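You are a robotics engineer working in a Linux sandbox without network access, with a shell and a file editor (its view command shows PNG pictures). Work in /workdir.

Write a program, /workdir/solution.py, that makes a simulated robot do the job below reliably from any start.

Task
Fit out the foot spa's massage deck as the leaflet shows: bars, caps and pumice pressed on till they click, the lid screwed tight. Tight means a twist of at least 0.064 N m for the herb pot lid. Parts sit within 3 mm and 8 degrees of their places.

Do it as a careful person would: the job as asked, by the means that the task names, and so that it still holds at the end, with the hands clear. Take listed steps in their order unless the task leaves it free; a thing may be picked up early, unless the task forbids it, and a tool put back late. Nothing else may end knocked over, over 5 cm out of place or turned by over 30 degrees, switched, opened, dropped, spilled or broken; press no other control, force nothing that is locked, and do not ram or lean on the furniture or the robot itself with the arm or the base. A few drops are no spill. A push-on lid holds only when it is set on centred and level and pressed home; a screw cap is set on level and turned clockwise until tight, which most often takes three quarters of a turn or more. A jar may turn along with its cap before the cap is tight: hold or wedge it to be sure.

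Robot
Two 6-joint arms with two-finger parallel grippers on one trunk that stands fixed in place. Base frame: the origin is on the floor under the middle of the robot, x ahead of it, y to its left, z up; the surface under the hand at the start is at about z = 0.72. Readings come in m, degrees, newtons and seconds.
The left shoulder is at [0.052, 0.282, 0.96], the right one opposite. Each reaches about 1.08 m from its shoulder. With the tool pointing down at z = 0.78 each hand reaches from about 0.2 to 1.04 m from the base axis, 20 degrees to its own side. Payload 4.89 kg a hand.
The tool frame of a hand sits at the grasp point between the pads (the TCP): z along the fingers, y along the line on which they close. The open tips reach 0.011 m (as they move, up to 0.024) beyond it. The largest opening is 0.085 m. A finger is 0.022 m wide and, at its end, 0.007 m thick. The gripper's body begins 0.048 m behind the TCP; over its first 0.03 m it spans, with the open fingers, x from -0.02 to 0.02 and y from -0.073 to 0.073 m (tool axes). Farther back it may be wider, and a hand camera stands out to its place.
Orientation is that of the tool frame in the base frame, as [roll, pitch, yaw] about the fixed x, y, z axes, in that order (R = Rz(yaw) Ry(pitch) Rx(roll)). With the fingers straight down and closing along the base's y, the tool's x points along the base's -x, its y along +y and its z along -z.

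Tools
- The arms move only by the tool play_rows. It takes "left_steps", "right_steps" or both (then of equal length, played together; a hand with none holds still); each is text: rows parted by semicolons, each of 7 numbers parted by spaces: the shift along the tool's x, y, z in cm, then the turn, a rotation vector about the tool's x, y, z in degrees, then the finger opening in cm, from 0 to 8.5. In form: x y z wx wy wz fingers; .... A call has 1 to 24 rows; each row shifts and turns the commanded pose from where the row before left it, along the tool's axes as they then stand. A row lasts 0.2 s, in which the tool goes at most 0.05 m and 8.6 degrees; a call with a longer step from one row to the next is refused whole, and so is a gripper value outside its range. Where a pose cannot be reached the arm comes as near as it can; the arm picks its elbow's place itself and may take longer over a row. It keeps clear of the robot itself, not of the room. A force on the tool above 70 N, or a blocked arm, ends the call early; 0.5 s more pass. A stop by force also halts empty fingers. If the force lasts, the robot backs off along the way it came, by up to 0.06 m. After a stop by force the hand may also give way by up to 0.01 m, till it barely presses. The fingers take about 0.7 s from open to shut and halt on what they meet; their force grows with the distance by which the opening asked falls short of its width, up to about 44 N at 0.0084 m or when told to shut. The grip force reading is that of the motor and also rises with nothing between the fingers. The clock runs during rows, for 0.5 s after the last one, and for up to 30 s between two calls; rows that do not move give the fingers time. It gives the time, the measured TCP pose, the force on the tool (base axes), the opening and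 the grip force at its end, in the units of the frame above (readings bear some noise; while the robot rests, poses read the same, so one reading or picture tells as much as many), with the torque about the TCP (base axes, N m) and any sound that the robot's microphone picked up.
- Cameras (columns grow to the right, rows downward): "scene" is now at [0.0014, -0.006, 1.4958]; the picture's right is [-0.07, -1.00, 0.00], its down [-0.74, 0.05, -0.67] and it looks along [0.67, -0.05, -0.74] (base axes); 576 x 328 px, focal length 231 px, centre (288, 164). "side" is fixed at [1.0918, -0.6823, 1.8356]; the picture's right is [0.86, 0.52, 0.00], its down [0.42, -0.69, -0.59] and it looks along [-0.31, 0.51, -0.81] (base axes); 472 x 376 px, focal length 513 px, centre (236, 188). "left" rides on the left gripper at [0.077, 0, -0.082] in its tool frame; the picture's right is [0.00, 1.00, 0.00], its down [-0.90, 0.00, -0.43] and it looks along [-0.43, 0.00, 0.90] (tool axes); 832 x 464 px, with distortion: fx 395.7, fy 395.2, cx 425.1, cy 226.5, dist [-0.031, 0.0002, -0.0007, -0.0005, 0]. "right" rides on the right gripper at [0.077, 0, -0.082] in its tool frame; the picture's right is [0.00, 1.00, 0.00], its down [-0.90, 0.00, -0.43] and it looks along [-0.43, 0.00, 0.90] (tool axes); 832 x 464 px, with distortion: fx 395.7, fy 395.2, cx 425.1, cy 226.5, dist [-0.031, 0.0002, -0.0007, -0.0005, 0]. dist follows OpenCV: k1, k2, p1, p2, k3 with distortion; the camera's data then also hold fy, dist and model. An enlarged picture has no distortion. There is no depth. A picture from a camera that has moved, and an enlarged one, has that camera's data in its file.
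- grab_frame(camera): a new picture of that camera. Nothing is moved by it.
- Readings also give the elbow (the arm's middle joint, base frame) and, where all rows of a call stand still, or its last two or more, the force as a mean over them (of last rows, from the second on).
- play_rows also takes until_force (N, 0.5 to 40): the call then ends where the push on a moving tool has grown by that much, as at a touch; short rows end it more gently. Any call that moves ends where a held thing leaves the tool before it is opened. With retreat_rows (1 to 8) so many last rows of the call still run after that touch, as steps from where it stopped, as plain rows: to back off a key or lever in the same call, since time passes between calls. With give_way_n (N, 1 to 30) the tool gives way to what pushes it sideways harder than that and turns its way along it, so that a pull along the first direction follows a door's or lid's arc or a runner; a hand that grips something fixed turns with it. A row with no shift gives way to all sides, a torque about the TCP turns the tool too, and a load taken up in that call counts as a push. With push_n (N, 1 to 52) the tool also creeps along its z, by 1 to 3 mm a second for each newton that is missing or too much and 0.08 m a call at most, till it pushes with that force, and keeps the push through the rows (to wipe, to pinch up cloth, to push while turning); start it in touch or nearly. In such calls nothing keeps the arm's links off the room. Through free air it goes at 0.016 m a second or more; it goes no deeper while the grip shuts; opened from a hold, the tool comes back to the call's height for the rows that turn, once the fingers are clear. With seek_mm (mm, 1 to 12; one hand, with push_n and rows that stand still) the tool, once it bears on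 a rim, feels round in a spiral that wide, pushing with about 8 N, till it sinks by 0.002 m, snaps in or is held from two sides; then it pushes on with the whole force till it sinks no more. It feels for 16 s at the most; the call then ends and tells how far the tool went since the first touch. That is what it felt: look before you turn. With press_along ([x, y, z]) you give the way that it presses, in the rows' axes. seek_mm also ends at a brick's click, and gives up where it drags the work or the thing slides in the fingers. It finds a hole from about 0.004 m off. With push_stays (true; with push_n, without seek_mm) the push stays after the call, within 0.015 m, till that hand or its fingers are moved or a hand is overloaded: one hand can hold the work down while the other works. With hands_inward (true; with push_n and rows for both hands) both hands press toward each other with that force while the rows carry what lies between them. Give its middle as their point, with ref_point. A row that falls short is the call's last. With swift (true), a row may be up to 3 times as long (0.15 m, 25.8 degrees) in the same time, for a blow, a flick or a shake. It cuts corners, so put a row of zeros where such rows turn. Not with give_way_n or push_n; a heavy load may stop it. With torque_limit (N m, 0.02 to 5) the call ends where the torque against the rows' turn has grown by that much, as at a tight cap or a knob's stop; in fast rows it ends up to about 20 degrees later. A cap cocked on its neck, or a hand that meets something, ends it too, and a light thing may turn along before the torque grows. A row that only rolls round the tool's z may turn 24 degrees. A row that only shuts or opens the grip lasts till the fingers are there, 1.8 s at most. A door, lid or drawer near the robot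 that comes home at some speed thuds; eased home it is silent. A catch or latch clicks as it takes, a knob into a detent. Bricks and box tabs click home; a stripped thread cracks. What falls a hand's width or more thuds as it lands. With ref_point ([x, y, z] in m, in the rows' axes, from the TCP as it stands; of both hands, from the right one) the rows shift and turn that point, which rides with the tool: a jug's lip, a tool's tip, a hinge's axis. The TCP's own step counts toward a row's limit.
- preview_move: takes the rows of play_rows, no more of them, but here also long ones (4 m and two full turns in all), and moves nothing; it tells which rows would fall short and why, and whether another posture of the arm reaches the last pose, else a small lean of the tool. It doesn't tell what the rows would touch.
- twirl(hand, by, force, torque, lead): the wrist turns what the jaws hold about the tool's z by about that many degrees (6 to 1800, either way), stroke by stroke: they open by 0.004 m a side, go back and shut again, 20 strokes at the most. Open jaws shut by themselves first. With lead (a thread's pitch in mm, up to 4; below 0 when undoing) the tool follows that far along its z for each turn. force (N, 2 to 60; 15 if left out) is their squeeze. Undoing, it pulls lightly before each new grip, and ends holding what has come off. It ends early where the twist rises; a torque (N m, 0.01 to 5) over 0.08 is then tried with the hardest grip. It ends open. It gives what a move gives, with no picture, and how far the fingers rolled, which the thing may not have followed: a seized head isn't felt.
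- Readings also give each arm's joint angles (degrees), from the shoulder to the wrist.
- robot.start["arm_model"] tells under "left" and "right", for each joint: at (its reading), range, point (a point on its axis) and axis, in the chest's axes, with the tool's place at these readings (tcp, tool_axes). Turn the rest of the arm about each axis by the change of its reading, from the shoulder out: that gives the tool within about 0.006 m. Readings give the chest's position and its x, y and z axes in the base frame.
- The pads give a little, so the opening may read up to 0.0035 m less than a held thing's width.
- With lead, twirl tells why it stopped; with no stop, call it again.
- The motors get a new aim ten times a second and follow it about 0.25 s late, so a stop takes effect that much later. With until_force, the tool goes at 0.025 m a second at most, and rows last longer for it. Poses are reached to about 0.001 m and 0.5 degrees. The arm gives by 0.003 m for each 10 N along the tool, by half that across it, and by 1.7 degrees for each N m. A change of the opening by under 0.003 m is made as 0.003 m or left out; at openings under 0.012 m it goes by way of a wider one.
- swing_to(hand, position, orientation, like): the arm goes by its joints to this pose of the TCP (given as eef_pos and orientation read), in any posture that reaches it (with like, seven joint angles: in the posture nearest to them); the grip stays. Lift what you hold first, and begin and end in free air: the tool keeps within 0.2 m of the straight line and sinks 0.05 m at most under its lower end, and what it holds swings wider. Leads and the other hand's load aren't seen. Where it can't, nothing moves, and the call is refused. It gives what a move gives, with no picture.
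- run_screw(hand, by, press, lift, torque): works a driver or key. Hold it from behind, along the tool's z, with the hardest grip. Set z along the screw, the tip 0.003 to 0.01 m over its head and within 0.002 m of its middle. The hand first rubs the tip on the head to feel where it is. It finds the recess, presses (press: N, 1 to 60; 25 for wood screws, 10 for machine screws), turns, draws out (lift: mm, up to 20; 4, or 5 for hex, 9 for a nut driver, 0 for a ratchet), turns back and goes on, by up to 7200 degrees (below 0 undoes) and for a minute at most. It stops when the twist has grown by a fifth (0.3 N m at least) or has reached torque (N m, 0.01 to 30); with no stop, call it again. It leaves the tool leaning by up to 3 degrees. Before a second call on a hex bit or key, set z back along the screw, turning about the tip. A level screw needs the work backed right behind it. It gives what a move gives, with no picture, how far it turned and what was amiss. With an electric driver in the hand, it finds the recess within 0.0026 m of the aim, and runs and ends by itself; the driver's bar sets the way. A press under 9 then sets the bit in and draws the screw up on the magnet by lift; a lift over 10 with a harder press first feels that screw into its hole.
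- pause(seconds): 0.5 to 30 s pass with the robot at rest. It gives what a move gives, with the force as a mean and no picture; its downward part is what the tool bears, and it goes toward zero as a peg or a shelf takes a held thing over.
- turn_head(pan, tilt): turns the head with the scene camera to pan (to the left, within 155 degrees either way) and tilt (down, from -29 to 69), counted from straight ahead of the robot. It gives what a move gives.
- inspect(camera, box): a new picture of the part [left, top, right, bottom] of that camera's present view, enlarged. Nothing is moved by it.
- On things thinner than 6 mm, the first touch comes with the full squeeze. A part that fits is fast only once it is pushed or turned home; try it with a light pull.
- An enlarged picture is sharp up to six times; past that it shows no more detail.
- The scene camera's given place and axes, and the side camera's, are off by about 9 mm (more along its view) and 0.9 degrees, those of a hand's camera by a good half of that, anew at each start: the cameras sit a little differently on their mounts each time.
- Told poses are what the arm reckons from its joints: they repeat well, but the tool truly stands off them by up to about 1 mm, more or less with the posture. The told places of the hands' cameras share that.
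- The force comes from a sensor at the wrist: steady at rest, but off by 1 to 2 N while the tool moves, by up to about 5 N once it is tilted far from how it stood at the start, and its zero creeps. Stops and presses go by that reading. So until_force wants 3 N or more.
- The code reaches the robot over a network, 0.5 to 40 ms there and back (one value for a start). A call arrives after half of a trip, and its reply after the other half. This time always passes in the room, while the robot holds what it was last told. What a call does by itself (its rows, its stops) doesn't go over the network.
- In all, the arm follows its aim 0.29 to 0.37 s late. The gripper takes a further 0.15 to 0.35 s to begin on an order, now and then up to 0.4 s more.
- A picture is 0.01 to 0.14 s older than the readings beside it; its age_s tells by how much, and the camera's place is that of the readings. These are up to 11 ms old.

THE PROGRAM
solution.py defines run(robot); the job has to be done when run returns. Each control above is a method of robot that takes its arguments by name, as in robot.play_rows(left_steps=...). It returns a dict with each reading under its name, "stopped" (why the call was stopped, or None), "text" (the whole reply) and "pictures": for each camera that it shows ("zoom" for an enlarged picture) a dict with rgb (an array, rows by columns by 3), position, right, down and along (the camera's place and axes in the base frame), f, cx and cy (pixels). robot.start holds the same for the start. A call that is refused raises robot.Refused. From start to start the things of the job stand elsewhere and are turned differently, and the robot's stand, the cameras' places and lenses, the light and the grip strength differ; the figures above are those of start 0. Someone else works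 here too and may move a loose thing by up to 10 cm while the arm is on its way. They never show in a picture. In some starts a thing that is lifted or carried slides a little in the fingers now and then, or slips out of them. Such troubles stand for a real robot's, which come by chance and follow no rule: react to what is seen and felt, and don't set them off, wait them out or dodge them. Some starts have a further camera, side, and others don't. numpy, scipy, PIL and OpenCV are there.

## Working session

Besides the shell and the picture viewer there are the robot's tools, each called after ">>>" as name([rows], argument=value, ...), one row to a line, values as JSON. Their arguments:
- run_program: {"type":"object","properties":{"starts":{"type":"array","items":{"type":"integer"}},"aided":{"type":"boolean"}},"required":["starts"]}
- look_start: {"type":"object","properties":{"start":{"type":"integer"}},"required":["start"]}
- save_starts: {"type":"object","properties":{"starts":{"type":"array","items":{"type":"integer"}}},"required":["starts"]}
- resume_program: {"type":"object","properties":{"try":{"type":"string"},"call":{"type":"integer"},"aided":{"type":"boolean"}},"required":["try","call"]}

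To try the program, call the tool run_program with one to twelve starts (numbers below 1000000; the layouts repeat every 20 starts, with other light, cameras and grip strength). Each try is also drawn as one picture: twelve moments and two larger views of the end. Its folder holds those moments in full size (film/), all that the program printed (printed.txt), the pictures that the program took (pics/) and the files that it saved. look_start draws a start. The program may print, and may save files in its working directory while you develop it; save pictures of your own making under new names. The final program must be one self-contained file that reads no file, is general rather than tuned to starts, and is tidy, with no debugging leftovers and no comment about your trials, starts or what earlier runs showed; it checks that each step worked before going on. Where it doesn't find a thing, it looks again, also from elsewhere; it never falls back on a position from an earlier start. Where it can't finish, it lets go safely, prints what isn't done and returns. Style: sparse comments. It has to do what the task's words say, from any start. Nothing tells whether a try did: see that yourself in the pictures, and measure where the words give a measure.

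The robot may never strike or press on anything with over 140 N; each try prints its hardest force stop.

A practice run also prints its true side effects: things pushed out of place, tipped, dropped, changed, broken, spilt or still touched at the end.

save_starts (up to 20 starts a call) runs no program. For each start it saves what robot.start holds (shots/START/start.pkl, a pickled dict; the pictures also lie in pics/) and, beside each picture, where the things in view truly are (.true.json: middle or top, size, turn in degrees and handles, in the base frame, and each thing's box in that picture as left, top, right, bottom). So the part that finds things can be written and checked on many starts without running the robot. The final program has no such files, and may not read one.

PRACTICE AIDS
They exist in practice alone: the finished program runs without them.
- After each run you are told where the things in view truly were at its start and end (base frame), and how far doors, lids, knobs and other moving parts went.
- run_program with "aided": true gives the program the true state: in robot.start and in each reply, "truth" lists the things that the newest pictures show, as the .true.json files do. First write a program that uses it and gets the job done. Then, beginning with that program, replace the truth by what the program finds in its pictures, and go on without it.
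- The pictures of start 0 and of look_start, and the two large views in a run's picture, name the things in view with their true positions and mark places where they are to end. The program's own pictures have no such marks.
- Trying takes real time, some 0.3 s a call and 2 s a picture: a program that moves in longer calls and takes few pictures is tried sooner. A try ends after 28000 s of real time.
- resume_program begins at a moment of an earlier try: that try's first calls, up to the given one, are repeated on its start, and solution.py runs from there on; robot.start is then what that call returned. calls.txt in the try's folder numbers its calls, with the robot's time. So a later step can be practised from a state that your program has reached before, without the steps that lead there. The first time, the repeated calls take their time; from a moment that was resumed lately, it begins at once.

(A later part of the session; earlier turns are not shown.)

```bash
cd /workdir; cat src/c_vision.py
```

```text
# ---------------------------------------------------------------- fitting shapes to pictures

def outline(view, shape, T, others=(), step=5.0):
    """Visible rim points of a shape (in its frame), their outward normals and colours, and the share in sight."""
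    points, normals, owners = [np.zeros((0, 3))], [np.zeros((0, 2))], []
    for k, piece in enumerate(shape):
        world = apply(T, piece.points)
        if not piece.traced or view.depth(world).min() < 0.03:
            continue
        uv = view.project(world)
        a = cv2.convexHull(np.float32(uv), returnPoints=False)[:, 0]
        b = np.roll(a, -1)
        edge = uv[b] - uv[a]
        length = np.linalg.norm(edge, axis=1) + 1e-9
        ends = np.cumsum(length)
        at = np.arange(0.3 * step, ends[-1], step)
        i = np.searchsorted(ends, at)
        t = 1 - (ends[i] - at) / length[i]
        za, zb = view.depth(world[a[i]]), view.depth(world[b[i]])
        t = (t * za / (t * za + (1 - t) * zb))[:, None]
        points.append(piece.points[a[i]] * (1 - t) + piece.points[b[i]] * t)
        normals.append(edge[i, ::-1] * [1, -1] / length[i, None])
        owners += [k] * len(i)
    points, normals, owners = np.concatenate(points), np.concatenate(normals), np.array(owners, int)
    world = apply(T, points)
    uv, depth = view.project(world), view.depth(world)
    colours = np.array([piece.colour for piece in shape])[owners]
    both = np.concatenate([uv + 2 * normals, uv - 2 * normals])
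    keep = np.ones(len(uv), bool)
    for k, piece in enumerate(shape):
        out, within = np.split(view.hit_depth(both, piece, T), 2)
        same = colours == piece.colour
        hidden = (np.minimum(out, within) < depth - 1.5 * MM) & ~same & (colours != 'hole')
        keep &= ~(hidden | (np.isfinite(out) & same)) | (owners == k)
    total = max(keep.sum(), 1)
    keep &= view.inside(uv)
    for pieces, where in others:
        for piece in pieces:
            out, within = np.split(view.hit_depth(both, piece, where), 2)
            keep &= ~((within < depth) | (out < depth - 12 * MM) | (np.isfinite(out) & (colours == piece.colour)))
    return points[keep], normals[keep], colours[keep], keep.sum() / total


def find_edges(view, world, normals, colours, reach):
    """For each rim point, the offset in pixels along its normal to the rim in the picture, and its strength."""
    n = int(np.ceil(reach))
    offsets = np.arange(-n - 4, n + 5)
    line = view.project(world)[:, None] + offsets[None, :, None] * normals[:, None]
    aside = normals[:, None, ::-1] * [1, -1]
    profile = sum(view.sample(line + k * aside) for k in (-1.5, 0, 1.5)) / 3
    inner = (profile[:, 1:-7] + profile[:, 2:-6]) / 2
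    outer = (profile[:, 6:-2] + profile[:, 7:-1]) / 2
    score = np.zeros(inner.shape[:2])
    for colour in set(colours):
        score[colours == colour] = contrast(inner[colours == colour], outer[colours == colour], colour)
    score *= view.inside(line[:, 4:-4], 2)
    slope = np.linalg.norm(profile[:, 2:] - profile[:, :-2], axis=2)
    left, mid, right = slope[:, 2:-4], slope[:, 3:-3], slope[:, 4:-2]
    peak = (mid >= left) & (mid >= right)
    best = np.argmax(score * (0.6 + 0.4 * peak) * (1 - 0.3 * (offsets[4:-4] / n) ** 2), axis=1)
    rows = np.arange(len(best))
    bend = np.minimum((left + right - 2 * mid)[rows, best], -1e-3)
    fine = np.clip(0.5 * (left - right)[rows, best] / bend, -1, 1)
    return best - n + fine, score[rows, best]


def rim_equations(view, rim, T, reach, frame):
    """Gaps (m) between a rim and the picture's edges, their rates per twist in frame, and their weights."""
    points, normals, colours, _ = rim
    world = apply(T, points)
    q = apply(inv(view.cam), world)
    scale = view.f / q[:, 2]
    offset, strength = find_edges(view, world, normals, colours, np.clip(reach * np.median(scale), 2.5, 70))
    g = np.c_[normals, -(normals * q[:, :2]).sum(1) / q[:, 2]] @ view.cam[:3, :3].T @ frame[:3, :3]
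    return offset / scale, np.c_[g, np.cross(apply(inv(frame), world), g)], strength * (strength > 0.25)


def robust_solve(gaps, rates, weights, soft, sigma, pull):
    """Least squares that discounts gaps well over soft, with a prior of the given spread around pull."""
    x = np.zeros(len(sigma))
    for width in (4, 2, 1, 1, 1):
        w = weights / (1 + ((gaps - rates @ x) / (soft * width)) ** 2) / max(soft * 2, 0.3 * MM) ** 2
        x = np.linalg.solve((rates.T * w) @ rates + np.diag(sigma ** -2), (rates.T * w) @ gaps + pull * sigma ** -2)
    return x


class Fit:
    """A shape fitted to a picture: its pose, the share of its rim in sight and the share of that which matches."""

    def __init__(self, view, shape, T, sigma, others=(), reach=4 * MM, rough=0.5 * MM, prior=None):
        prior = T if prior is None else prior
        self.pose, self.seen, self.match, self.holes, self.count = T, 0.0, 0.0, 0.0, 0
        pixel = max(view.depth(T[:3, 3]), 0.05) / view.f
        last = max(0.8 * MM, 2.5 * pixel)
        reaches = [reach, *np.geomspace(max(reach, last), last, 5)]
        for k, reach in enumerate(reaches):
            if k in (0, 3):
                rim = outline(view, shape, T, others, np.clip(1.5 * MM / pixel, 3, 6))
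            if len(rim[0]) < 10:
                return
            gaps, rates, weights = rim_equations(view, rim, T, reach, T)
            T = T @ twist(robust_solve(gaps, rates, weights, reach / 5, sigma, untwist(inv(T) @ prior)))
        gaps, _, weights = rim_equations(view, rim, T, last + rough, T)
        good = (weights > 0) & (np.abs(gaps) < rough + 0.7 * pixel)
        holes = rim[2] == 'hole'
        self.pose, self.seen, self.match, self.count = T, rim[3], good.mean(), good.sum()
        self.holes = good[holes].mean() if holes.any() else 0.0
        self.rms = np.median(np.abs(gaps[good])) / MM if good.any() else 9  #D
        view.marks.append((apply(T, rim[0]), good))  #D


def best_shift(view, shape, T, others, shifts, about=None):
    """Of the given shifts of a shape, the one that lays its rim (near a point) on the sharpest edges."""
    points, normals, _, _ = outline(view, shape, T, others, 3)
    world = apply(T, points)
    near = np.linalg.norm(world - (T[:3, 3] if about is None else about), axis=1) < 0.11
    if near.sum() < 20:
        return np.zeros(3)
    uv = view.project(world[near] + shifts[:, None])
    inner, outer = (np.log(view.sample(uv + k * normals[near]) + 10) for k in (-1, 1))
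    step = np.linalg.norm(outer - inner, axis=-1)
    return shifts[(step / (step + 0.25)).mean(1).argmax()]


def fit_part(view, kind, T, others, xy, turn, reach, z=0.01):
    """Fits a level part, with this much play in mm and degrees."""
    fit = Fit(view, kind.shape, T, spread([xy, xy, z], [0.01, 0.01, 0.01 if kind.round else turn]), others, reach * MM, kind.rough)
    if kind is BAR and fit.count:
        # A bar's end looks much like its top, so the fit may have settled on the lower edge.
        shift = best_shift(view, kind.shape, fit.pose, others, np.outer(np.arange(-4, 4.05, 0.1) * MM, fit.pose[:3, 0]))
        fit = Fit(view, kind.shape, pose(shift) @ fit.pose, spread(0.001, 0.001), others, MM, kind.rough)
    return fit


def picture_shift(before, after, mask, most=30):
    """How far, in pixels, the masked part of one picture has moved in another, and how alike the two are."""
    def grain(view):
        gx, gy = (cv2.Sobel(np.log(view.rgb + 10), -1, *axis) / 8 for axis in ((1, 0), (0, 1)))
        doubled = np.dstack([(gx * gx - gy * gy).sum(-1), (2 * gx * gy).sum(-1)])
        return np.float32(doubled / ((gx * gx + gy * gy).sum(-1, keepdims=True) + 0.04 ** 2))

    patch = grain(before) * np.float32(mask[..., None])
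    field = cv2.copyMakeBorder(grain(after), most, most, most, most, cv2.BORDER_CONSTANT)
    alike = cv2.matchTemplate(field, patch, cv2.TM_CCORR) / max((patch ** 2).sum(), 1)
    row, column = np.unravel_index(alike.argmax(), alike.shape)
    return np.array([column, row]) - most, alike.max()


def calibrate(views, deck, fingers):
    """The camera's place on its mount and the deck's pose, from views of the deck and of the open fingers."""
    mount = np.eye(4)
    for reach in np.array([10, 10, 8, 6, 4, 3, 2, 1.5, 1.2]) * MM:
        blocks = []
        for view in views:
            view.cam = view.told @ mount
            for shape, T, others in ((DECK, deck, [(fingers, view.hand)]), (fingers, view.hand, ())):
                rim = outline(view, shape, T, others, 6)
                if len(rim[0]):
                    gaps, rates, weights = rim_equations(view, rim, T, reach, view.cam)
                    to_deck = inv(deck) @ view.cam
                    force = rates[:, :3] @ to_deck[:3, :3].T
                    moment = rates[:, 3:] @ to_deck[:3, :3].T + np.cross(to_deck[:3, 3], force)
                    blocks.append((gaps, np.c_[-rates, np.c_[force, moment] * (shape is DECK)], weights))
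        gaps, rates, weights = (np.concatenate(column) for column in zip(*blocks))
        x = robust_solve(gaps, rates, weights, reach / 4, np.r_[spread(8, 1.5), spread(20, [0.01, 0.01, 5])],
                         np.r_[-untwist(mount), np.zeros(6)])
        mount, deck = mount @ twist(x[:6]), deck @ twist(x[6:])
    for view in views:
        view.cam = view.told @ mount
    return mount, deck, np.mean((weights > 0) & (np.abs(gaps) < 0.8 * MM))


# ---------------------------------------------------------------- finding things

CELL = 2 * MM


def white_balance(rgb):
    """Gains that make the dark, dull parts of a picture (mat and fingers) grey."""
    _, s, v = hsv(rgb)
    dull = (s < 0.25) & (v > 30) & (v < 0.6 * np.percentile(v, 90))
    grey = rgb[dull].mean(0) if dull.sum() > 2000 else np.ones(3)
    return grey.mean() / grey


def covered(view, things):
    mask = np.zeros(view.rgb.shape[:2], np.uint8)
    for shape, T in things:
        for piece in shape:
            world = apply(T, piece.points)
            if view.depth(world).min() > 0.012:
                cv2.fillConvexPoly(mask, cv2.convexHull(np.int32(view.project(world).round())), 1)
    return cv2.dilate(mask, np.ones((3, 3), np.uint8))


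def footprint(length, width, yaw, is_round):
    """A kernel that averages over a footprint and subtracts a band round it."""
    n = int((np.hypot(length, width) / 2 + 0.014) / CELL)
    x, y = np.mgrid[-n:n + 1, -n:n + 1] * CELL
    c, s = np.cos(np.radians(yaw)), np.sin(np.radians(yaw))
    box = np.maximum(np.abs(c * x + s * y) - length / 2, np.abs(c * y - s * x) - width / 2)
    gap = np.hypot(x, y) - width / 2 if is_round else box
    core, band = gap < -0.001, (gap > 0.004) & (gap < 0.012)
    return np.float32(core / core.sum() - 0.7 * band / band.sum())


def guesses(view, colour, length, width, z, blanked, most=8):
    """Poses at height z where the picture, seen from above, shows a patch of this colour and size."""
    corners = view.on_level(view.size * np.array([[0, 0], [0, 1], [1, 0], [1, 1]]), z)[:, :2]
    low, high = np.maximum(corners.min(0), view.cam[:2, 3] - 0.6), np.minimum(corners.max(0), view.cam[:2, 3] + 0.6)
    x, y = np.meshgrid(np.arange(low[0], high[0], CELL), np.arange(low[1], high[1], CELL), indexing='ij')
    uv = np.float32(view.project(np.dstack([x, y, np.full_like(x, z)])))
    rgb = view.sample(uv)
    if colour in COLOURS:
        mask = likeness(rgb, colour)
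    else:
        _, s, v = hsv(rgb)
        step = np.log((v + 8) / (cv2.medianBlur(np.uint8(np.clip(v, 0, 255)), 41) + 8.0))
        mask = ramp(s, 0.3, 0.2) * np.maximum(ramp(step, 0.15, 0.4), ramp(-step, 0.06, 0.2) * (v > 70))
    mask = np.float32(mask * view.inside(uv, 1) * (1 - cv2.remap(blanked, uv, None, cv2.INTER_NEAREST)))
    if mask.sum() * CELL ** 2 < 0.3 * length * width:
        return []
    yaws = [0] if length == width else np.arange(0, 180, 6 if length > 0.1 else 15)
    scores = np.array([cv2.filter2D(mask, -1, footprint(length, width, a, length == width),
                                    borderType=cv2.BORDER_CONSTANT) for a in yaws])
    best, found = scores.max(0), []
    while len(found) < most and best.max() > 0.4:
        i = np.unravel_index(best.argmax(), best.shape)
        T = pose((x[i], y[i], z), yaws[scores[(slice(None), *i)].argmax()])
        local = np.abs(np.dstack([x - x[i], y - y[i]]) @ T[:2, :2])
        best[(local[..., 0] < 0.7 * length) & (local[..., 1] < 0.8 * width + 0.004)] = 0
        found.append(T)
    return found


def find_deck(view, level, fingers):
    others = [(fingers, view.hand)]
    fits = []
    for T in guesses(view, 'deck', 0.32, 0.19, level + 0.014, covered(view, others), 2):
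        for turn in (90, -90):
            start = raised(T, -0.014) @ pose(yaw=turn) @ inv(PLATE)
            plate = Fit(view, DECK[:1], start, spread(25, [1, 1, 8]), others, 25 * MM)
            fits.append(Fit(view, DECK, plate.pose, spread(10, [1, 1, 2]), others, 5 * MM))
    best = max(fits, key=lambda fit: fit.count, default=None)
    return best.pose if best and best.match > 0.45 and best.seen > 0.5 else None


def fit_loose(view, kind, guess, others, level):
    """The pose of a part that stands about at guess, or None if the picture doesn't bear it out."""
    fit = max((fit_part(view, kind, guess @ pose(yaw=a), others, 10, 12, 9) for a in ((0, 45, 90, 135) if kind is PAD else (0,))),
              key=lambda f: f.match)
    if fit.match < 0.8:
        free = fit_part(view, kind, fit.pose, others, 10, 12, 4, z=12)
        if abs(free.pose[2, 3] - level) < 0.003:
            free = fit_part(view, kind, raised(free.pose, level - free.pose[2, 3]), others, 10, 12, 4)
        if free.match > max(fit.match + 0.1, 0.78) and -0.016 < free.pose[2, 3] - level < 0.055:
            fit = free
    view.notes.append('%s m%.2f s%.2f h%.2f %s' % (kind.name, fit.match, fit.seen, fit.holes, (fit.pose[:3, 3] / MM).round(1)))  #D
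    if fit.match < (0.6 if kind is PUMICE else 0.7) or fit.seen < 0.65 or (kind is BAR and fit.holes < 0.5):
        return None
    return upright(fit.pose)
```

```bash
cd /workdir; cat src/d_arm.py src/e_scene.py src/z_debug.py
```

```text
# ---------------------------------------------------------------- the arms

WIDE = 0.085
GIVE = 0.0005   # m by which the aim lies beyond the hand for each newton of push


class Setback(Exception):
    pass


class Arm:
    def __init__(self, robot, side):
        self.robot, self.side, self.reading = robot, side, robot.start
        self.aim, self.asked, self.load = self.hand(), WIDE, None
        self.mount, self.gains, self.level, self.clicked = np.eye(4), None, None, False
        model = robot.start['arm_model'][side]
        points, axis = np.array(model['point'], float), np.array(model['axis'][1], float)
        flat = points - np.outer(points @ axis, axis)
        self.base = points[0] + robot.start['chest position']
        self.offset = (points[5] - points[0]) @ axis
        self.span = np.linalg.norm(flat[3] - flat[1]) + np.linalg.norm(flat[4] - flat[3])
        self.wrist = np.linalg.norm(np.cross(points[6] - points[5], model['axis'][6]))
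        self.tool = abs((points[5] - model['tcp']) @ model['axis'][6])
        self.rest = pose(self.base + [0.38, np.sign(self.base[1]) * 0.12, 0.08])

    def read(self, name):
        return self.reading[f'{self.side}_{name}']

    def hand(self):
        roll, pitch, yaw = self.read('orientation')
        return pose(self.read('eef_pos'), yaw, pitch, roll) @ FLIP

    def holds(self):
        return self.read('width') > self.asked + 1.3 * MM

    def spare_reach(self, T):
        """How much farther the arm could stretch with the hand at T; below zero if it can't get there."""
        p = T[:3, 3] + self.tool * T[:3, 2] - self.base
        radius = np.hypot(*p[:2])
        if radius < 0.3:
            return -1.0
        bearing = np.arctan2(p[1], p[0]) - np.arcsin(self.offset / radius)
        if abs(yaw_of(T) - np.degrees(bearing)) > 160 or abs(yaw_of(T)) > 150:
            return -1.0
        across = np.array([-np.sin(bearing), np.cos(bearing), 0])
        ahead = np.cross(across, T[:3, 2])
        return self.span - np.linalg.norm(p - self.offset * across - self.wrist * ahead / np.linalg.norm(ahead))

    def drawn_in(self, T, spare=0.02):
        """T, moved toward the arm's base as far as needed to be in easy reach."""
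        way = (self.base - T[:3, 3]) * [1, 1, 0]
        way *= 0.01 / np.linalg.norm(way)
        for _ in range(40):
            if not -1 < self.spare_reach(T) < spare:
                break
            T = pose(way) @ T
        return T

    def play(self, path, **options):
        """Takes the hand through the poses of path, one a row. False if it was stopped on the way."""
        for first in range(0, len(path), 24):
            poses = [self.aim] + path[first:first + 24]
            rows = [[*untwist(FLIP @ inv(a) @ b @ FLIP) / spread(10, 1), self.asked * 100] for a, b in zip(poses, poses[1:])]
            text = '; '.join(' '.join(f'{v:.4f}' for v in row) for row in rows)
            self.reading = self.robot.play_rows(**{f'{self.side}_steps': text}, **options)
            self.aim = poses[-1]
            extra(self.reading)  #D
            self.clicked |= any(line.startswith('heard') and ('snap' in line or 'click' in line)
                                for line in self.reading['text'].splitlines())
            if self.reading['stopped']:
                self.aim = self.hand()
                return False
        return True

    def line(self, T, stride, eased):
        a, b = (np.r_[P[:3, 3], Rotation.from_matrix(P[:3, :3]).as_euler('xyz', True)[::-1]] for P in (self.aim, T))
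        n = max(np.linalg.norm(b[:3] - a[:3]) / stride, np.abs(b[3:] - a[3:]).sum() / 8)
        n = int(np.ceil(1.5 * n if eased else n)) + eased
        t = np.linspace(0, 1, max(n, 1) + 1)[1:]
        return [pose(v[:3], *v[3:]) for v in a + np.outer(t * t * (3 - 2 * t) if eased else t, b - a)]

    def go(self, T, settle=2, stride=0.045):
        """Goes to T through free air. At rest there, the reading tells how far the aim has drifted."""
        for _ in range(2):
            if not self.play(self.line(T, stride, True) + [T] * settle):
                raise Setback(f'the {self.side} arm was stopped on its way')
            drift = untwist(inv(T) @ self.hand()) * (settle >= 2)
            if np.abs(drift / spread(2, 1.2)).max() < 1:
                self.aim = T @ twist(drift / 2)
                return
            log('off aim', fmt(twist(drift)))  #D
            self.aim = self.hand()

    def feel(self, T, force, stride=2 * MM):
        """Goes slowly toward T; False if it met something."""
        return self.play(self.line(T, stride, False), until_force=force)

    def push(self, force, rows, **options):
        """Presses down with this force and eases off again; gives the height that the hand came to."""
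        self.play([self.aim] * rows, push_n=force, **options)
        T, give = self.hand(), GIVE * max(self.read('force')[2] - 1, 0)
        self.aim = raised(T, -give)
        self.play(self.line(T, 4 * MM, False) + [T])
        return T[2, 3]

    def grip(self, opening, wait=1):
        self.asked = float(np.clip(opening, 0, WIDE))
        self.play([self.aim] * (1 + wait))

    def fingers(self):
        return gripper_shape(self.read('width'))

    def things(self, view):
        """The fingers and their load, as they stand in the picture."""
        return [(self.fingers(), view.hand)] + ([(self.load.kind.shape, view.hand @ self.load.pose)] if self.load else [])

    def look(self, point=None, radius=0.0):
        """A picture of the hand camera's whole view, or enlarged to a ball round point."""
        box = np.array([0, 0, 832, 464])
        if point is not None:
            q = apply(inv(self.hand() @ CAMERA @ self.mount), point)
            half = np.clip(radius * 396 / q[2], 40, 232) * np.array([832 / 464, 1])
            middle = np.clip(q[:2] / q[2] * 396 + [425, 226], half, box[2:] - half)
            box = np.r_[middle - half, middle + half]
        picture = self.robot.inspect(camera=self.side, box=[int(round(v)) for v in box])['pictures']['zoom']
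        if self.gains is None:
            self.gains = white_balance(picture['rgb'])
        view = View(picture, self.gains, self.mount)
        keep(self, view, picture)  #D
        return view


# ---------------------------------------------------------------- what stands where

class Part:
    def __init__(self, kind, T):
        self.kind, self.pose, self.view = kind, T, None

    def foot(self, hand):
        """Height of the lowest point of a part that is held, with the hand at the given pose."""
        return min(apply(hand @ self.pose, piece.points)[:, 2].min() for piece in self.kind.shape)


class Scene:
    def __init__(self):
        self.deck, self.mat = None, None   # the mat's frame is the deck's as it first stood
        self.loose, self.fitted, self.vacated = [], [], []

    @property
    def level(self):
        return self.deck[2, 3]

    def set_level(self, level):
        """Each arm reckons heights a little differently."""
        if self.deck is not None:
            for part in self.loose:
                part.pose = raised(part.pose, level - self.level)
            self.mat = raised(self.mat, level - self.level)
            self.deck = raised(self.deck, level - self.level)

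    def holds(self, seat):
        return any(seat is taken for _, taken in self.fitted)

    def open_seats(self):
        """The empty seats of the first step that isn't done."""
        steps = ([(kind, seat) for kind, seat in step if not self.holds(seat)] for step in STEPS)
        return next((seats for seats in steps if seats), [])

    def things(self, but=None):
        return ([(DECK, self.deck)] + [(kind.shape, self.deck @ seat) for kind, seat in self.fitted]
                + [(part.kind.shape, part.pose) for part in self.loose if part is not but])

    def top(self):
        return max(apply(T, piece.points)[:, 2].max() for shape, T in self.things() for piece in shape)

    def before_leaflet(self, points):
        """How far the points keep from the space behind the mat in which the leaflet leans."""
        x, y, z = apply(inv(self.mat), points).T
        return np.maximum(0.15 + 0.57 * z - x, np.abs(y) - 0.32).min()

    def room(self, points, but=None, enough=0.012):
        """The least gap between the points and the things about them."""
        gap = min(enough, self.before_leaflet(points) + 0.01)
        for shape, T in self.things(but):
            local = apply(inv(T), points)
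            for piece in shape:
                near = local[((local > piece.low - enough) & (local < piece.high + enough)).all(1)]
                if len(near):
                    gap = min(gap, (near @ piece.planes[:, :3].T + piece.planes[:, 3]).max(1).min())
        return gap

    def shows_seated(self, view, fingers, kind, seat):
        T = self.deck @ seat
        others = [thing for thing in self.things() if not np.allclose(thing[1], T)] + [(fingers, view.hand)]
        fit = fit_part(view, kind, T, others, 1, 1, 3)
        if kind is BAR:
            # A bar has much the same outline as its rail, but hides the rail's dark slots.
            line = view.sample(view.project(apply(T, np.linspace((-0.055, 0, 0.002), (0.055, 0, 0.002), 60)))[None]).max(-1)
            return fit.match > 0.4 and line.min() > 0.7 * np.median(line)
        return fit.match > 0.55 and apart(fit.pose, T) < 0.003

    def notice(self, view, fingers, kinds):
        """Brings the loose parts up to date with a picture and adds those of the given kinds that are new."""
        hand = [(fingers, view.hand)]
        for part in list(self.loose):
            others = self.things(part) + hand
            if view.depth(part.pose[:3, 3]) < 0.55 and outline(view, part.kind.shape, part.pose, others)[3] > 0.75:
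                part.pose = fit_loose(view, part.kind, part.pose, others, self.level)
                if part.pose is None:
                    self.loose.remove(part)
        for kind in kinds:
            known = self.things() + hand
            blanked = covered(view, known if kind.colour == 'grey' else known[1:])
            rise = kind.height * (1 if kind is BAR else 0.6)
            for guess in guesses(view, kind.colour, kind.length, kind.width, self.level + rise, blanked):
                if self.before_leaflet(guess[None, :3, 3] - [0, 0, rise]) > -0.03:
                    T = fit_loose(view, kind, raised(guess, -rise), self.things() + hand, self.level)
                    if T is not None and self.room(apply(T, [[0, 0, kind.height / 2]])) > 0.003:
                        self.loose.append(Part(kind, T))


import pickle, time, os, re
np.set_printoptions(precision=4, suppress=True, linewidth=220)
LOG = open('log.txt', 'w') if 'solution' in __name__ or __name__ != 'lib' else None
KEPT, STATE = [], {'calls': 0, 'clock': 0}
KNOWN = {'stopped', 'text', 'clock', 'pictures', 'chest position', 'chest axes', 'head pan, tilt', 'truth'}
_init = View.__init__
def _new(self, *a):
    _init(self, *a); self.marks = []; self.notes = []
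View.__init__ = _new
def log(*a):
    print('[%4.0f c%d #%d]' % (STATE['clock'], STATE['calls'] + len(KEPT), len(KEPT) - 1), *a, flush=True, file=LOG)
def extra(r):
    STATE['clock'] = r.get('clock', STATE['clock']); STATE['calls'] += 1
    more = [l for l in r['text'].split('\n') if not l.startswith(('left_', 'right_', 'left j', 'right j', 'clock', 'chest', 'head pan', 'truth'))]
    more = [l.replace('the force on the tool changed by as much as was asked; the commanded pose now lies on the row\'s line, as far along as the tool got', 'touch') for l in more]
    if more: log('   ~', ' | '.join(more)[:400])
def flush():
    for k in KEPT:
        v = k.pop('view', None)
        if v is not None:
            k['marks'] = [(v.project(P).astype(np.float16), g) for P, g in v.marks]; k['notes'] = v.notes
def keep(arm, view, picture):
    for k in KEPT[:-8]:
        v = k.pop('view', None)
        if v is not None:
            k['marks'] = [(v.project(P).astype(np.float16), g) for P, g in v.marks]; k['notes'] = v.notes
    KEPT.append(dict(view=view, side=arm.side, gains=arm.gains, mount=arm.mount, width=arm.read('width'), hand=arm.hand(),
                     pic={k: v for k, v in picture.items() if k != 'rgb'}, clock=STATE['clock'], ctx=pickle.dumps(STATE.get('ctx', lambda: None)())))
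def dump():
    flush(); pickle.dump(KEPT, open('kept.pkl', 'wb'))
def fmt(T):
    return '(%.1f %.1f %.1f | %.1f %.1f %.1f)' % (*(T[:3, 3] / MM), *Rotation.from_matrix(T[:3, :3]).as_euler('xyz', True))
def fs(fit):
    return 'm%.2f s%.2f r%.2f' % (fit.match, fit.seen, getattr(fit, 'rms', 9))
def forces(arm):
    return 'F%s T%s w%.1f g%.0f' % (np.round(arm.read('force'), 1), np.round(arm.read('torque'), 3), arm.read('width') / MM, arm.read('gripper_force'))
```

```bash
cd /workdir; cat src/f_job.py
```

```text
# ---------------------------------------------------------------- the job

def grips_on(kind, for_seating):
    """(cost, the hand's pose in the part's frame, the width gripped), the best first."""
    def grip(cost, shift=0.0, rise=0.0, pitch=0, across=False):
        width = kind.length if across else kind.width
        return (cost, pose((shift, 0, kind.tips + rise), 90 * across, pitch) @ pose((0, 0, tip_depth(width))), width)

    rise = kind.height - kind.tips - (0.013 if kind in ROLLERS else 0.003)
    grips = [grip(0, kind.shift), grip(3, kind.shift, min(rise, 0.005))]
    if not for_seating:
        grips = [grip(0), grip(2, pitch=-20), grip(3, rise=rise), grip(4, rise=rise, pitch=-20)]
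        grips += [grip(3, k * kind.length / 4) for k in (-1, 1) if kind.length > 0.06]
        grips += [grip(1, across=True)] * (kind is PAD)
    return grips


def turns_of(kind):
    return range(0, 360, 15) if kind.round else (0, 180)


class Job:
    def __init__(self, robot):
        self.robot, self.scene, self.busy, self.step = robot, Scene(), None, []
        self.arms = [Arm(robot, side) for side in ('right', 'left')]
        STATE['ctx'] = lambda: (self.scene.deck, [(p.kind.name, p.pose) for p in self.scene.loose], [(k.name, s) for k, s in self.scene.fitted])  #D

    # ------------------------------------------------------------ getting about and looking

    def travel(self, arm, T):
        """Goes to T by way of a height at which the fingers and their load clear everything."""
        hang = max(0.024, T[2, 3] - arm.load.foot(T) if arm.load else 0)
        floor = self.scene.top() + 0.01 + hang
        if arm.aim[2, 3] < floor - 0.005:
            arm.go(raised(arm.aim, floor - arm.aim[2, 3]), 0)
        arm.go(raised(T, max(floor - T[2, 3], 0)))
        if T[2, 3] < floor - MM and not arm.feel(T, 6, 4 * MM):
            raise Setback('the hand met something on its way down')

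    def park(self, arm):
        if apart(arm.aim, arm.rest) > 0.01:
            if self.scene.deck is None:
                arm.go(arm.rest)
            else:
                self.travel(arm, arm.rest)

    def use(self, arm):
        if arm is self.busy:
            return
        self.park(self.arms[arm is self.arms[0]])
        known = arm.level is not None
        if not known:
            self.get_bearings(arm)
        self.busy = arm
        self.scene.set_level(arm.level)
        if known:
            self.survey(arm)

    def get_bearings(self, arm):
        """Finds the deck, and from several views of it how the camera sits on its mount."""
        side, fingers = np.sign(arm.base[1]), arm.fingers()
        for x, y in ((0.55, 0.12), (0.42, 0.05), (0.55, -0.08), (0.6, 0.3)):
            arm.go(pose((x, y * side, 1.08)))
            views = [arm.look()]
            deck = find_deck(views[0], 0.725, fingers)
            if deck is None:
                continue
            deck = upright(deck)
            for yaw, height in ((-70, 0.15), (0, 0.11), (70, 0.15)):
                arm.go(arm.drawn_in(pose((deck @ PLATE)[:3, 3] + [0, 0, height], yaw * side) @ pose((-0.02, 0, 0))))
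                views.append(arm.look())
            mount, deck, quality = calibrate(views, deck, fingers)
            log(arm.side, 'mount', fmt(mount), 'deck', fmt(deck), '%.2f' % quality)  #D
            if quality > 0.5:
                arm.mount, arm.level = mount, deck[2, 3]
                self.scene.set_level(arm.level)
                self.scene.deck = upright(deck)
                if self.scene.mat is None:
                    self.scene.mat = self.scene.deck
                for view in views:
                    self.scene.notice(view, fingers, KINDS)
                return
        raise Setback('the deck was not found')

    def glance(self, arm, kinds=KINDS):
        view = arm.look()
        self.scene.notice(view, arm.fingers(), kinds)
        return view

    def survey(self, arm):
        """Takes the deck's pose anew from a view of all of it."""
        scene = self.scene
        arm.asked = arm.asked if arm.load else WIDE
        for height in (0.19, 0.19, 0.3, 0.19):
            self.travel(arm, arm.drawn_in(pose(apply(scene.deck, (-0.04, -0.015, height)))))
            view = arm.look()
            others = scene.things()[1:] + arm.things(view)
            fit = Fit(view, DECK, scene.deck, spread([5, 5, 0.01], [0.01, 0.01, 2]), others, 5 * MM)
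            log('  survey', fs(fit), fmt(fit.pose))  #D
            if fit.match > 0.4:
                scene.deck = upright(fit.pose)
                return view
            deck = find_deck(view, scene.level, arm.fingers())
            if deck is not None:
                scene.deck = pose((*deck[:2, 3], scene.level), yaw_of(deck))
        raise Setback('the deck was not found')

    def search(self, kinds):
        """Looks over the table from one place after another till a part of one of these kinds turns up."""
        for x, y, z, yaw in ((-0.2, 0.16, 0.24, 0), (-0.2, -0.16, 0.24, 0), (-0.03, -0.2, 0.2, 0), (-0.03, 0.2, 0.2, 0),
                             (-0.05, 0.1, 0.22, 90), (-0.1, 0.1, 0.22, -110), (-0.05, -0.1, 0.22, -90), (-0.1, -0.1, 0.22, 110)):
            arm = self.arms[y > 0]
            self.use(arm)
            arm.asked = WIDE
            self.travel(arm, arm.drawn_in(self.scene.mat @ pose((x, y, z), yaw)))
            self.glance(arm)
            if any(part.kind in kinds for part in self.scene.loose):
                return
        raise Setback(f'no {kinds[0].name} was found')

    # ------------------------------------------------------------ choosing

    def stance(self, arm, kind, T, grip, margins=(9, 6, 4, 2.5), but=None):
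        """(score, turn, opening) of the best way to stand about a part at T; the score is below zero if it is tight."""
        best = (-np.inf, 0, WIDE)
        for turn in turns_of(kind):
            H = T @ pose(yaw=turn) @ grip[1]
            spare = min(arm.spare_reach(H), arm.spare_reach(raised(H, 0.07)))
            for margin in margins if spare > 0.003 else ():
                opening = min(grip[2] + 2 * margin * MM, WIDE)
                room = self.scene.room(apply(H, gripper_points(opening)), but) / MM
                score = 5 + min(room, margin - 1, 6) - 20 * (room < 0.3) + 100 * min(spare, 0.03) - abs(yaw_of(H)) / 90
                best = max(best, (score, turn, opening))
                if room > margin - 1:
                    break
        return best

    def seating_score(self, arm, kind, seat, grip):
        score = self.stance(arm, kind, raised(self.scene.deck @ seat, kind.short), grip, (3,))[0]
        return max(score, 0) if np.isfinite(score) else score

    def choose(self, seats):
        """The best (score, arm, part, grip, number of the seat) for taking a part straight to its seat."""
        options = []
        for arm in self.arms:
            for part in self.scene.loose:
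                mine = [i for i, (kind, _) in enumerate(seats) if kind is part.kind]
                for grip in grips_on(part.kind, True) if mine else ():
                    score = self.stance(arm, part.kind, part.pose, grip, but=part)[0] - grip[0]
                    if score > 0:
                        options += [(score + self.seating_score(arm, *seats[i], grip) + 3 * (arm is self.busy) - 0.3 * i, arm, part, grip, i)
                                    for i in mine]
                    if score > 8:
                        break
        return max((option for option in options if option[0] > 0), key=lambda option: option[0], default=None)

    def free_spot(self, arm, part, grip, takers):
        """(score, pose) of a clear place on the mat where this arm can put the part and one of takers can take it."""
        kind, scene = part.kind, self.scene
        spots = [scene.mat @ pose((x, y, 0), yaw) for x in np.arange(-0.19, 0.11, 0.02) for y in np.arange(-0.3, 0.31, 0.02)
                 for yaw in ((0,) if kind.round else (0, 90)) if x < -0.11 or y < -0.19]
        spots += [upright(T) for other, T in scene.vacated if other.length == kind.length]
        body = np.array([(a * (kind.length + 0.015 * (kind in ROLLERS)), b * kind.width, 0.007)
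                         for a in np.linspace(-0.5, 0.5, 7) for b in (-0.5, 0, 0.5)])
        spots = [T for T in spots if apply(inv(scene.mat) @ T, body)[:, 0].min() > -0.212
                 and min(arm.spare_reach(pose(T[:3, 3] + [0, 0, 0.1])), max(a.spare_reach(pose(T[:3, 3] + [0, 0, 0.1])) for a in takers)) > 0.005]
        rooms = [scene.room(apply(T, body), part, 0.025) - 0.03 * apart(T, part.pose) for T in spots]
        best = (-np.inf, None)
        for i in np.argsort(rooms)[::-1][:10]:
            put, turn, _ = self.stance(arm, kind, spots[i], grip, (4,), part)
            take = max(self.stance(taker, kind, spots[i], grips_on(kind, True)[0], but=part)[0] for taker in takers)
            score = min(put, take) + rooms[i] / MM / 2
            if score > best[0]:
                best = (score, spots[i] @ pose(yaw=turn))
        return best

    def takers(self, kind, seats):
        return [arm for arm in self.arms
                if any(k is kind and self.seating_score(arm, k, seat, grips_on(k, True)[0]) >= 0 for k, seat in seats)]

    def shift_one(self, seats):
        """Moves a part that is hemmed in, or out of reach for the arm that has to seat it, to a better place."""
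        options = [(self.stance(arm, part.kind, part.pose, grip, but=part)[0] - grip[0], arm, part, grip)
                   for part in self.scene.loose if any(part.kind is kind for kind, _ in seats)
                   for arm in self.arms for grip in grips_on(part.kind, False)]
        for score, arm, part, grip in sorted(options, key=lambda option: -option[0]):
            takers = self.takers(part.kind, seats)
            spot = self.free_spot(arm, part, grip, takers)[1] if takers and np.isfinite(score) else None
            if spot is not None:
                log('== shift', arm.side, part.kind.name, '%.1f' % score, fmt(part.pose), fmt(grip[1]), '->', fmt(spot))  #D
                self.pick(arm, part, grip, score > 0)
                return self.put_down(arm, spot, inv(grip[1]))
        raise Setback(f'no {seats[0][0].name} is within reach')

    # ------------------------------------------------------------ taking a part

    def pick(self, arm, part, grip, needs_room=True):
        kind, scene = part.kind, self.scene
        self.use(arm)
        _, turn, arm.asked = self.stance(arm, kind, part.pose, grip, but=part)
        before = part.pose
        self.travel(arm, arm.drawn_in(raised(part.pose @ pose(yaw=turn) @ grip[1], 0.065) @ pose((0.005 if kind is BAR else 0.025, 0, 0)), 0.003))
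        above = self.glance(arm)
        if part not in scene.loose or apart(before, part.pose) > 0.012:
            raise Setback(f'the {kind.name} is not where it was')
        score, turn, arm.asked = self.stance(arm, kind, part.pose, grip, but=part)
        log('look', fmt(part.pose), '%.1f' % score, turn, arm.asked)  #D
        if score < (0 if needs_room else -100):
            raise Setback(f'there is no room to take the {kind.name}')
        T = upright(part.pose @ pose(yaw=turn))
        H = T @ grip[1]
        arm.go(raised(H, 0.05))
        if not arm.play(arm.line(H, 4 * MM, False) + [H], until_force=6):
            raise Setback(f'a finger met something at the {kind.name}')
        view = arm.look()
        fit = fit_part(view, kind, T, scene.things(part) + arm.things(view), 6, 3, 6)
        middle = apply(T, (0, 0, kind.height / 2))
        slants = [(middle - v.cam[:3, 3])[:2] / (v.cam[2, 3] - middle[2]) for v in (above, view)]
        error = (fit.pose - T)[:2, 3] @ (slants[1] - slants[0]) / np.sum((slants[1] - slants[0]) ** 2)
        log('  around', fs(fit), 'vs above', fmt(inv(T) @ fit.pose), 'z error %.1f' % (error / MM))  #D
        if fit.match < 0.5 or apart(fit.pose, T) > 0.008:
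            raise Setback(f'the {kind.name} is not between the fingers')
        if abs(error) > 0.0045:
            part.pose = pose((*(-error * slants[0]), error)) @ part.pose
            raise Setback(f'the {kind.name} stands at another height')
        arm.grip(grip[2] - kind.squeeze, 2)
        log('  grip', forces(arm))  #D
        if not arm.holds() or abs(arm.read('width') - grip[2] + 0.001) > 0.004:
            raise Setback(f'the grip on the {kind.name} failed')
        scene.loose.remove(part)
        scene.vacated.append((kind, part.pose))
        part.pose = inv(grip[1])
        part.pose[:3, 3] = apply(inv(view.hand), fit.pose[:3, 3]) * [1, 0, 1]
        arm.load, arm.clicked, part.view = part, False, view
        log('  load', fmt(part.pose))  #D

    def check_hold(self, arm, view):
        """Compares the held part with the picture taken as it was gripped."""
        part = arm.load
        if not arm.holds():
            raise Setback(f'the {part.kind.name} slipped out')
        fingers, body = (covered(view, [thing]) for thing in arm.things(view))
        shift, alike = picture_shift(part.view, view, cv2.dilate(body, np.ones((3, 3), np.uint8)) > fingers)
        ends = view.project(apply(view.hand @ part.pose, [(x, 0, part.kind.height) for x in (0, MM)]))
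        slide = shift[1] / (ends[1, 1] - ends[0, 1]) * MM
        log('  held', shift, '%.2f' % alike, '%.1f' % (slide / MM), forces(arm)[-10:])  #D
        if abs(slide) > 1.2 * MM or alike < 0.25:
            part.pose = raised(part.pose, -0.01)
            raise Setback(f'the {part.kind.name} has slid in the fingers')
        part.pose = pose((slide, 0, 0)) @ part.pose

    def let_go(self, arm, margin=3 * MM):
        arm.load = None
        arm.grip(arm.read('width') + 0.001 + 2 * margin, 2)
        arm.go(raised(arm.aim, 0.05), 0)

    def put_down(self, arm, spot, grip):
        part = arm.load
        H = spot @ inv(grip)
        H[2, 3] += spot[2, 3] - part.foot(H)
        self.travel(arm, raised(H, 0.07))
        if arm.feel(raised(H, 0.015), 4, 4 * MM):
            arm.feel(raised(H, -0.025), 4, 1.5 * MM)
        part.pose = spot
        self.let_go(arm, 4 * MM)
        self.scene.loose.append(part)

    # ------------------------------------------------------------ seating it

    def offer(self, arm, seat):
        """Brings the held part just over its seat, guided by pictures; gives the hand's pose for the part at home."""
        scene, part = self.scene, arm.load
        kind, over = part.kind, part.kind.entry + 0.005
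        self.travel(arm, raised(scene.deck @ seat @ inv(part.pose), over))
        view = arm.look()
        self.check_hold(arm, view)
        shifts = np.array([(x, y, 0) for x in range(-10, 11) for y in range(-10, 11)]) * MM / 4
        shift = best_shift(view, DECK, scene.deck, scene.things()[1:] + arm.things(view), shifts, (scene.deck @ seat)[:3, 3])
        log('  deck m0', fmt(pose(shift) @ scene.deck), 'at seat', fmt(pose(shift)))  #D
        home = pose(shift) @ scene.deck @ seat @ inv(part.pose)
        arm.go(raised(home, over))
        return home

    def lower(self, arm, home):
        """Lowers the held part into its seat. Where it meets the rim, it is lifted and tried a little aside."""
        kind = arm.load.kind
        deepest = kind.short if kind is BLOCK else -0.003
        for aside in ((0, 0), (-1, 0), (1, 0), (0, 1), (0, -1), (-1, 1), (-1, -1), (1, 1), (1, -1), (-2, 0), (2, 0)):
            T = home @ pose((*np.array(aside) * MM, 0))
            if any(aside):
                arm.go(raised(arm.aim, 0.003), 0)
                arm.go(raised(T, arm.aim[2, 3] - T[2, 3]))
            arm.feel(raised(T, deepest), 7, 1.5 * MM)
            gap = arm.hand()[2, 3] - home[2, 3] - kind.short
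            log('  gap', aside, '%.1f' % (gap / MM), fmt(inv(home) @ arm.hand()), forces(arm))  #D
            if not arm.holds():
                raise Setback(f'the {kind.name} slipped out')
            if gap < (3 if kind is LID else 2) * MM:
                return
        raise Setback(f'the {kind.name} does not go into its seat')

    def press(self, arm, kind, seat):
        """Presses a part home with the shut fingertips."""
        top = pose(apply(self.scene.deck @ seat, (0, 0, kind.height + tip_depth(0))), yaw_of(arm.aim))
        arm.asked = 0.0
        if apart(arm.aim, top) > 0.04:
            self.travel(arm, raised(top, 0.03))
        arm.go(raised(top, 0.03), 0)
        arm.go(raised(top, 0.012))
        arm.feel(raised(top, -0.003), 4, 1.5 * MM)
        log('  tips touch %.1f' % ((arm.hand()[2, 3] - top[2, 3]) / MM), forces(arm))  #D
        for force in (30, 50, 52):
            if not arm.clicked:
                gap = arm.push(force, 6) - top[2, 3]
                log('  press', force, '%.1f' % (gap / MM))  #D
        arm.go(raised(arm.aim, 0.03), 0)
        if not arm.clicked:
            raise Setback(f'the {kind.name} did not click')

    def screw(self, arm, seat):
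        """Turns the lid, which lies on the pot between the fingers, until the twist rises and it turns no more."""
        for _ in range(4):
            arm.reading = self.robot.twirl(hand=arm.side, by=720, force=20, torque=0.12, lead=3)
            arm.aim, arm.asked = arm.hand(), arm.read('width')
            extra(arm.reading)  #D
            log('  twirl', fmt(inv(self.scene.deck @ seat) @ arm.hand()), forces(arm))  #D
            if arm.reading['fingers rolled'] < 15:
                return arm.go(raised(arm.aim, 0.05), 0)
        raise Setback('the lid does not come tight')

    def review(self, arm):
        """Looks at the seats of the step in hand: gives up those found empty, and finishes parts that fell into place."""
        scene = self.scene
        view = self.survey(arm)
        for kind, seat in self.step:
            seated = scene.shows_seated(view, arm.fingers(), kind, seat)
            if seated != scene.holds(seat):  #D
                log('  REVIEW', kind.name, seated, fmt(seat))  #D
            if scene.holds(seat) and not seated and not kind.clicks:
                scene.fitted = [entry for entry in scene.fitted if entry[1] is not seat]
            elif seated and not scene.holds(seat):
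                scene.loose = [part for part in scene.loose if part.kind is not kind or apart(part.pose, scene.deck @ seat) > 0.005]
                if kind.clicks:
                    self.press(arm, kind, seat)
                if kind is LID:
                    grip = grips_on(kind, True)[0]
                    _, turn, arm.asked = self.stance(arm, kind, raised(scene.deck @ seat, kind.short), grip, (5,))
                    self.travel(arm, raised(scene.deck @ seat, kind.short) @ pose(yaw=turn) @ grip[1])
                    self.screw(arm, seat)
                scene.fitted.append((kind, seat))
        return view

    def install(self, arm, part, grip, seat):
        kind = part.kind
        log('==', arm.side, kind.name, fmt(part.pose), '->', fmt(seat), grip[0])  #D
        self.pick(arm, part, grip)
        turn = self.stance(arm, kind, raised(self.scene.deck @ seat, kind.short), grip, (3,))[1]
        self.lower(arm, self.offer(arm, seat @ pose(yaw=turn)))
        if kind is LID:
            arm.load = None
            self.screw(arm, seat)
        else:
            self.let_go(arm)
        if kind.clicks:
            self.press(arm, kind, seat)
        self.scene.fitted.append((kind, seat))
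        self.review(arm)

    def recover(self):
        arm = self.busy
        if arm is None:
            return
        if arm.load and arm.holds():
            part = arm.load
            grip = (0, inv(upright(part.pose)), part.kind.width)
            spot = self.free_spot(arm, Part(part.kind, arm.aim), grip, self.arms)[1]
            self.put_down(arm, spot, inv(grip[1]))
        elif arm.load or arm.holds():
            self.let_go(arm)
        T = upright(arm.aim)
        T[2, 3] = self.scene.level + 0.16
        arm.go(raised(arm.aim, T[2, 3] - arm.aim[2, 3]), 0)
        arm.asked = WIDE
        arm.go(arm.drawn_in(T @ pose((-0.02, 0, 0))))
        self.glance(arm)
        self.scene.notice(self.review(arm), arm.fingers(), KINDS)

    def advance(self):
        """Does the next thing that the leaflet calls for."""
        for arm in self.arms:
            if arm.level is None:
                self.use(arm)
        seats = self.scene.open_seats()
        self.step = next(step for step in STEPS if any(seat is seats[0][1] for _, seat in step))
        choice = self.choose(seats)
        if choice:
            _, arm, part, grip, i = choice
            self.install(arm, part, grip, seats[i][1])
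        elif any(part.kind is kind for part in self.scene.loose for kind, _ in seats):
            self.shift_one(seats)
        else:
            self.search([kind for kind, _ in seats])

    def fit_out(self):
        most, tries, troubled = 0, 0, False
        while self.scene.open_seats() and tries < 12:
            try:
                if troubled:
                    self.recover()
                troubled = False
                self.advance()
            except (Setback, self.robot.Refused) as setback:
                log('SETBACK', setback)  #D
                troubled = True
            count = len(self.scene.fitted)
            most, tries = max(most, count), 0 if count > most else tries + 1

    def withdraw(self):
        for action in (self.recover, *(lambda arm=arm: self.park(arm) for arm in self.arms))[not (self.busy and self.busy.holds()):]:
            try:
                action()
            except (Setback, self.robot.Refused) as setback:
                print(f'Setback: {setback}.')


def run(robot):
    job = Job(robot)
    try:  #D
        job.fit_out()
        job.withdraw()
    finally:  #D
        dump()  #D
    missing = [kind.name for step in STEPS for kind, seat in step if not job.scene.holds(seat)]
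    print('Not fitted: ' + ', '.join(missing) if missing else 'The deck is fitted out.')
```

```bash
cd /workdir; ls runs | tr '\n' ' '; echo; grep -E "SETBACK|REVIEW|left the tool|== shift" runs/011_start*/log.txt | cut -c1-200 | awk -F: '{print}' | head -70; cat dev/show.py; cat dev/brief.sh
```

```text
003_start0 004_start0 005_start0 006_start0 007_start0 007_start11 007_start12 007_start5 008_start0 009_start0 009_start11 009_start5 010_start21 010_start22 010_start23 010_start24 010_start25 010_start26 010_start27 010_start28 011_start20 011_start29 011_start30 011_start31 011_start32 011_start33 011_start34 011_start35 
runs/011_start29/log.txt:[ 174 c91 #25]    ~ stopped in row 7 (left hand): the held thing left the tool; the commanded pose is now the measured one
runs/011_start29/log.txt:[ 174 c91 #25] SETBACK the left arm was stopped on its way
runs/011_start29/log.txt:[ 188 c100 #28] SETBACK the ribbed roller is not where it was
runs/011_start29/log.txt:[ 450 c244 #60]    ~ stopped in row 3 (left hand): the held thing left the tool; the commanded pose is now the measured one
runs/011_start29/log.txt:[ 450 c244 #60] SETBACK the left arm was stopped on its way
runs/011_start29/log.txt:[ 520 c293 #65] SETBACK the disc cap does not go into its seat
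runs/011_start29/log.txt:[ 638 c368 #74] SETBACK the disc cap does not go into its seat
runs/011_start29/log.txt:[ 718 c421 #79] SETBACK the disc cap does not go into its seat
runs/011_start29/log.txt:[ 798 c474 #84] SETBACK the disc cap does not go into its seat
runs/011_start29/log.txt:[ 878 c527 #89] SETBACK the disc cap does not go into its seat
runs/011_start29/log.txt:[ 958 c580 #94] SETBACK the disc cap does not go into its seat
runs/011_start29/log.txt:[1039 c633 #99] SETBACK the disc cap does not go into its seat
runs/011_start29/log.txt:[1120 c686 #104] SETBACK the disc cap does not go into its seat
runs/011_start29/log.txt:[1200 c739 #109] SETBACK the disc cap does not go into its seat
runs/011_start29/log.txt:[1280 c792 #114] SETBACK the disc cap does not go into its seat
runs/011_start29/log.txt:[1360 c845 #119] SETBACK the disc cap does not go into its seat
runs/011_start29/log.txt:[1441 c898 #124] SETBACK the disc cap does not go into its seat
runs/011_start29/log.txt:[1522 c951 #129] SETBACK the disc cap does not go into its seat
runs/011_start30/log.txt:[ 181 c92 #26] SETBACK the studded roller has slid in the fingers
runs/011_start30/log.txt:[ 290 c148 #39]    ~ stopped in row 7 (right hand): the held thing left the tool; the commanded pose is now the measured one
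runs/011_start30/log.txt:[ 290 c148 #39] SETBACK the right arm was stopped on its way
runs/011_start30/log.txt:[ 402 c207 #51]    ~ stopped in row 3 (right hand): the held thing left the tool; the commanded pose is now the measured one
runs/011_start30/log.txt:[ 402 c207 #51] SETBACK the right arm was stopped on its way
runs/011_start30/log.txt:[ 693 c362 #85] SETBACK the herb basket is not between the fingers
runs/011_start31/log.txt:[ 147 c70 #20] == shift left ribbed roller 14.0 (864.8 95.3 728.4 | 0.0 0.0 -0.0) (0.0 0.0 29.4 | 0.0 0.0 0.0) -> (755.3 95.4 729.2 | 0.0 0.0 -0.1)
runs/011_start31/log.txt:[ 221 c105 #28] == shift left ribbed roller 14.0 (865.3 155.3 728.4 | 0.0 0.0 -0.1) (0.0 0.0 29.4 | 0.0 0.0 0.0) -> (755.4 155.4 729.2 | 0.0 0.0 0.1)
runs/011_start31/log.txt:[ 296 c140 #36] == shift left studded roller 13.7 (864.8 35.9 728.4 | 0.0 0.0 -0.4) (0.0 0.0 29.4 | 0.0 0.0 0.0) -> (755.4 34.8 728.4 | 0.0 0.0 0.0)
runs/011_start33/log.txt:[ 152 c73 #21]    ~ stopped in row 3 (left hand): the held thing left the tool; the commanded pose is now the measured one
runs/011_start33/log.txt:[ 152 c73 #21] SETBACK the left arm was stopped on its way
runs/011_start33/log.txt:[ 236 c119 #33]    ~ stopped in row 3 (left hand): the held thing left the tool; the commanded pose is now the measured one
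runs/011_start33/log.txt:[ 236 c119 #33] SETBACK the left arm was stopped on its way
runs/011_start33/log.txt:[ 289 c150 #41]    ~ stopped in row 6 (left hand): the held thing left the tool; the commanded pose is now the measured one
runs/011_start33/log.txt:[ 289 c150 #41] SETBACK the left arm was stopped on its way
runs/011_start33/log.txt:[ 640 c336 #79] SETBACK the toe pad has slid in the fingers
runs/011_start35/log.txt:[ 629 c321 #74] SETBACK the herb block is not between the fingers
import sys; sys.path.insert(0,'dev')
from leaf import *
import glob
def show(run,ids,out='pics/m1.png',cols=2,scale=1.0,marks=True,crop=None):
    run=glob.glob(f'runs/{run}*')[0] if not run.startswith('runs') else run
    K=load(run); ims=[]
    for i in ids:
        k=K[i]; im=cv2.imread(k['file']); 
        if crop: im=im[crop[1]:crop[3],crop[0]:crop[2]]
        im=cv2.resize(im,None,fx=scale,fy=scale,interpolation=cv2.INTER_CUBIC if scale>1 else cv2.INTER_AREA)
        if marks:
            for uv,g in k.get('marks',[]):
                for u,o in zip(np.float32(uv),g):
                    u=(u-(crop[:2] if crop else 0)+.5)*scale-.5
                    if np.isfinite(u).all(): cv2.circle(im,(int(round(u[0])),int(round(u[1]))),0,(0,255,0) if o else (0,0,255),1 if scale<1.5 else 2)
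        cv2.putText(im,'#%d'%i,(3,16),0,.6,(0,255,255),2); ims.append(im)
    mont(ims,out,cols); return K
if __name__=='__main__':
    import argparse
    p=argparse.ArgumentParser(); p.add_argument('run'); p.add_argument('ids',type=int,nargs='+'); p.add_argument('-c',type=int,default=2); p.add_argument('-s',type=float,default=1.0)
    p.add_argument('-n',action='store_true'); p.add_argument('-v',action='store_true'); p.add_argument('-b',type=int,nargs=4); a=p.parse_args()
    K=show(a.run,a.ids,cols=a.c,scale=a.s,marks=not a.n,crop=a.b)
    if a.v:
        for i in a.ids: print(i,*K[i].get('notes',[]),sep='\n  ')
#!/bin/bash
# brief.sh RUNDIR : one line per notable event
grep -E "==|SETBACK|gap|seated|heard|tips touch|press [0-9]|off aim|Error|Trace|stopped" $1/log.txt | grep -v ": touch$" | sed -E 's/ T\[[^]]*\]//; s/ \| -?0\.0 -?0\.0 / | /g' | cut -c1-${2:-125}
```

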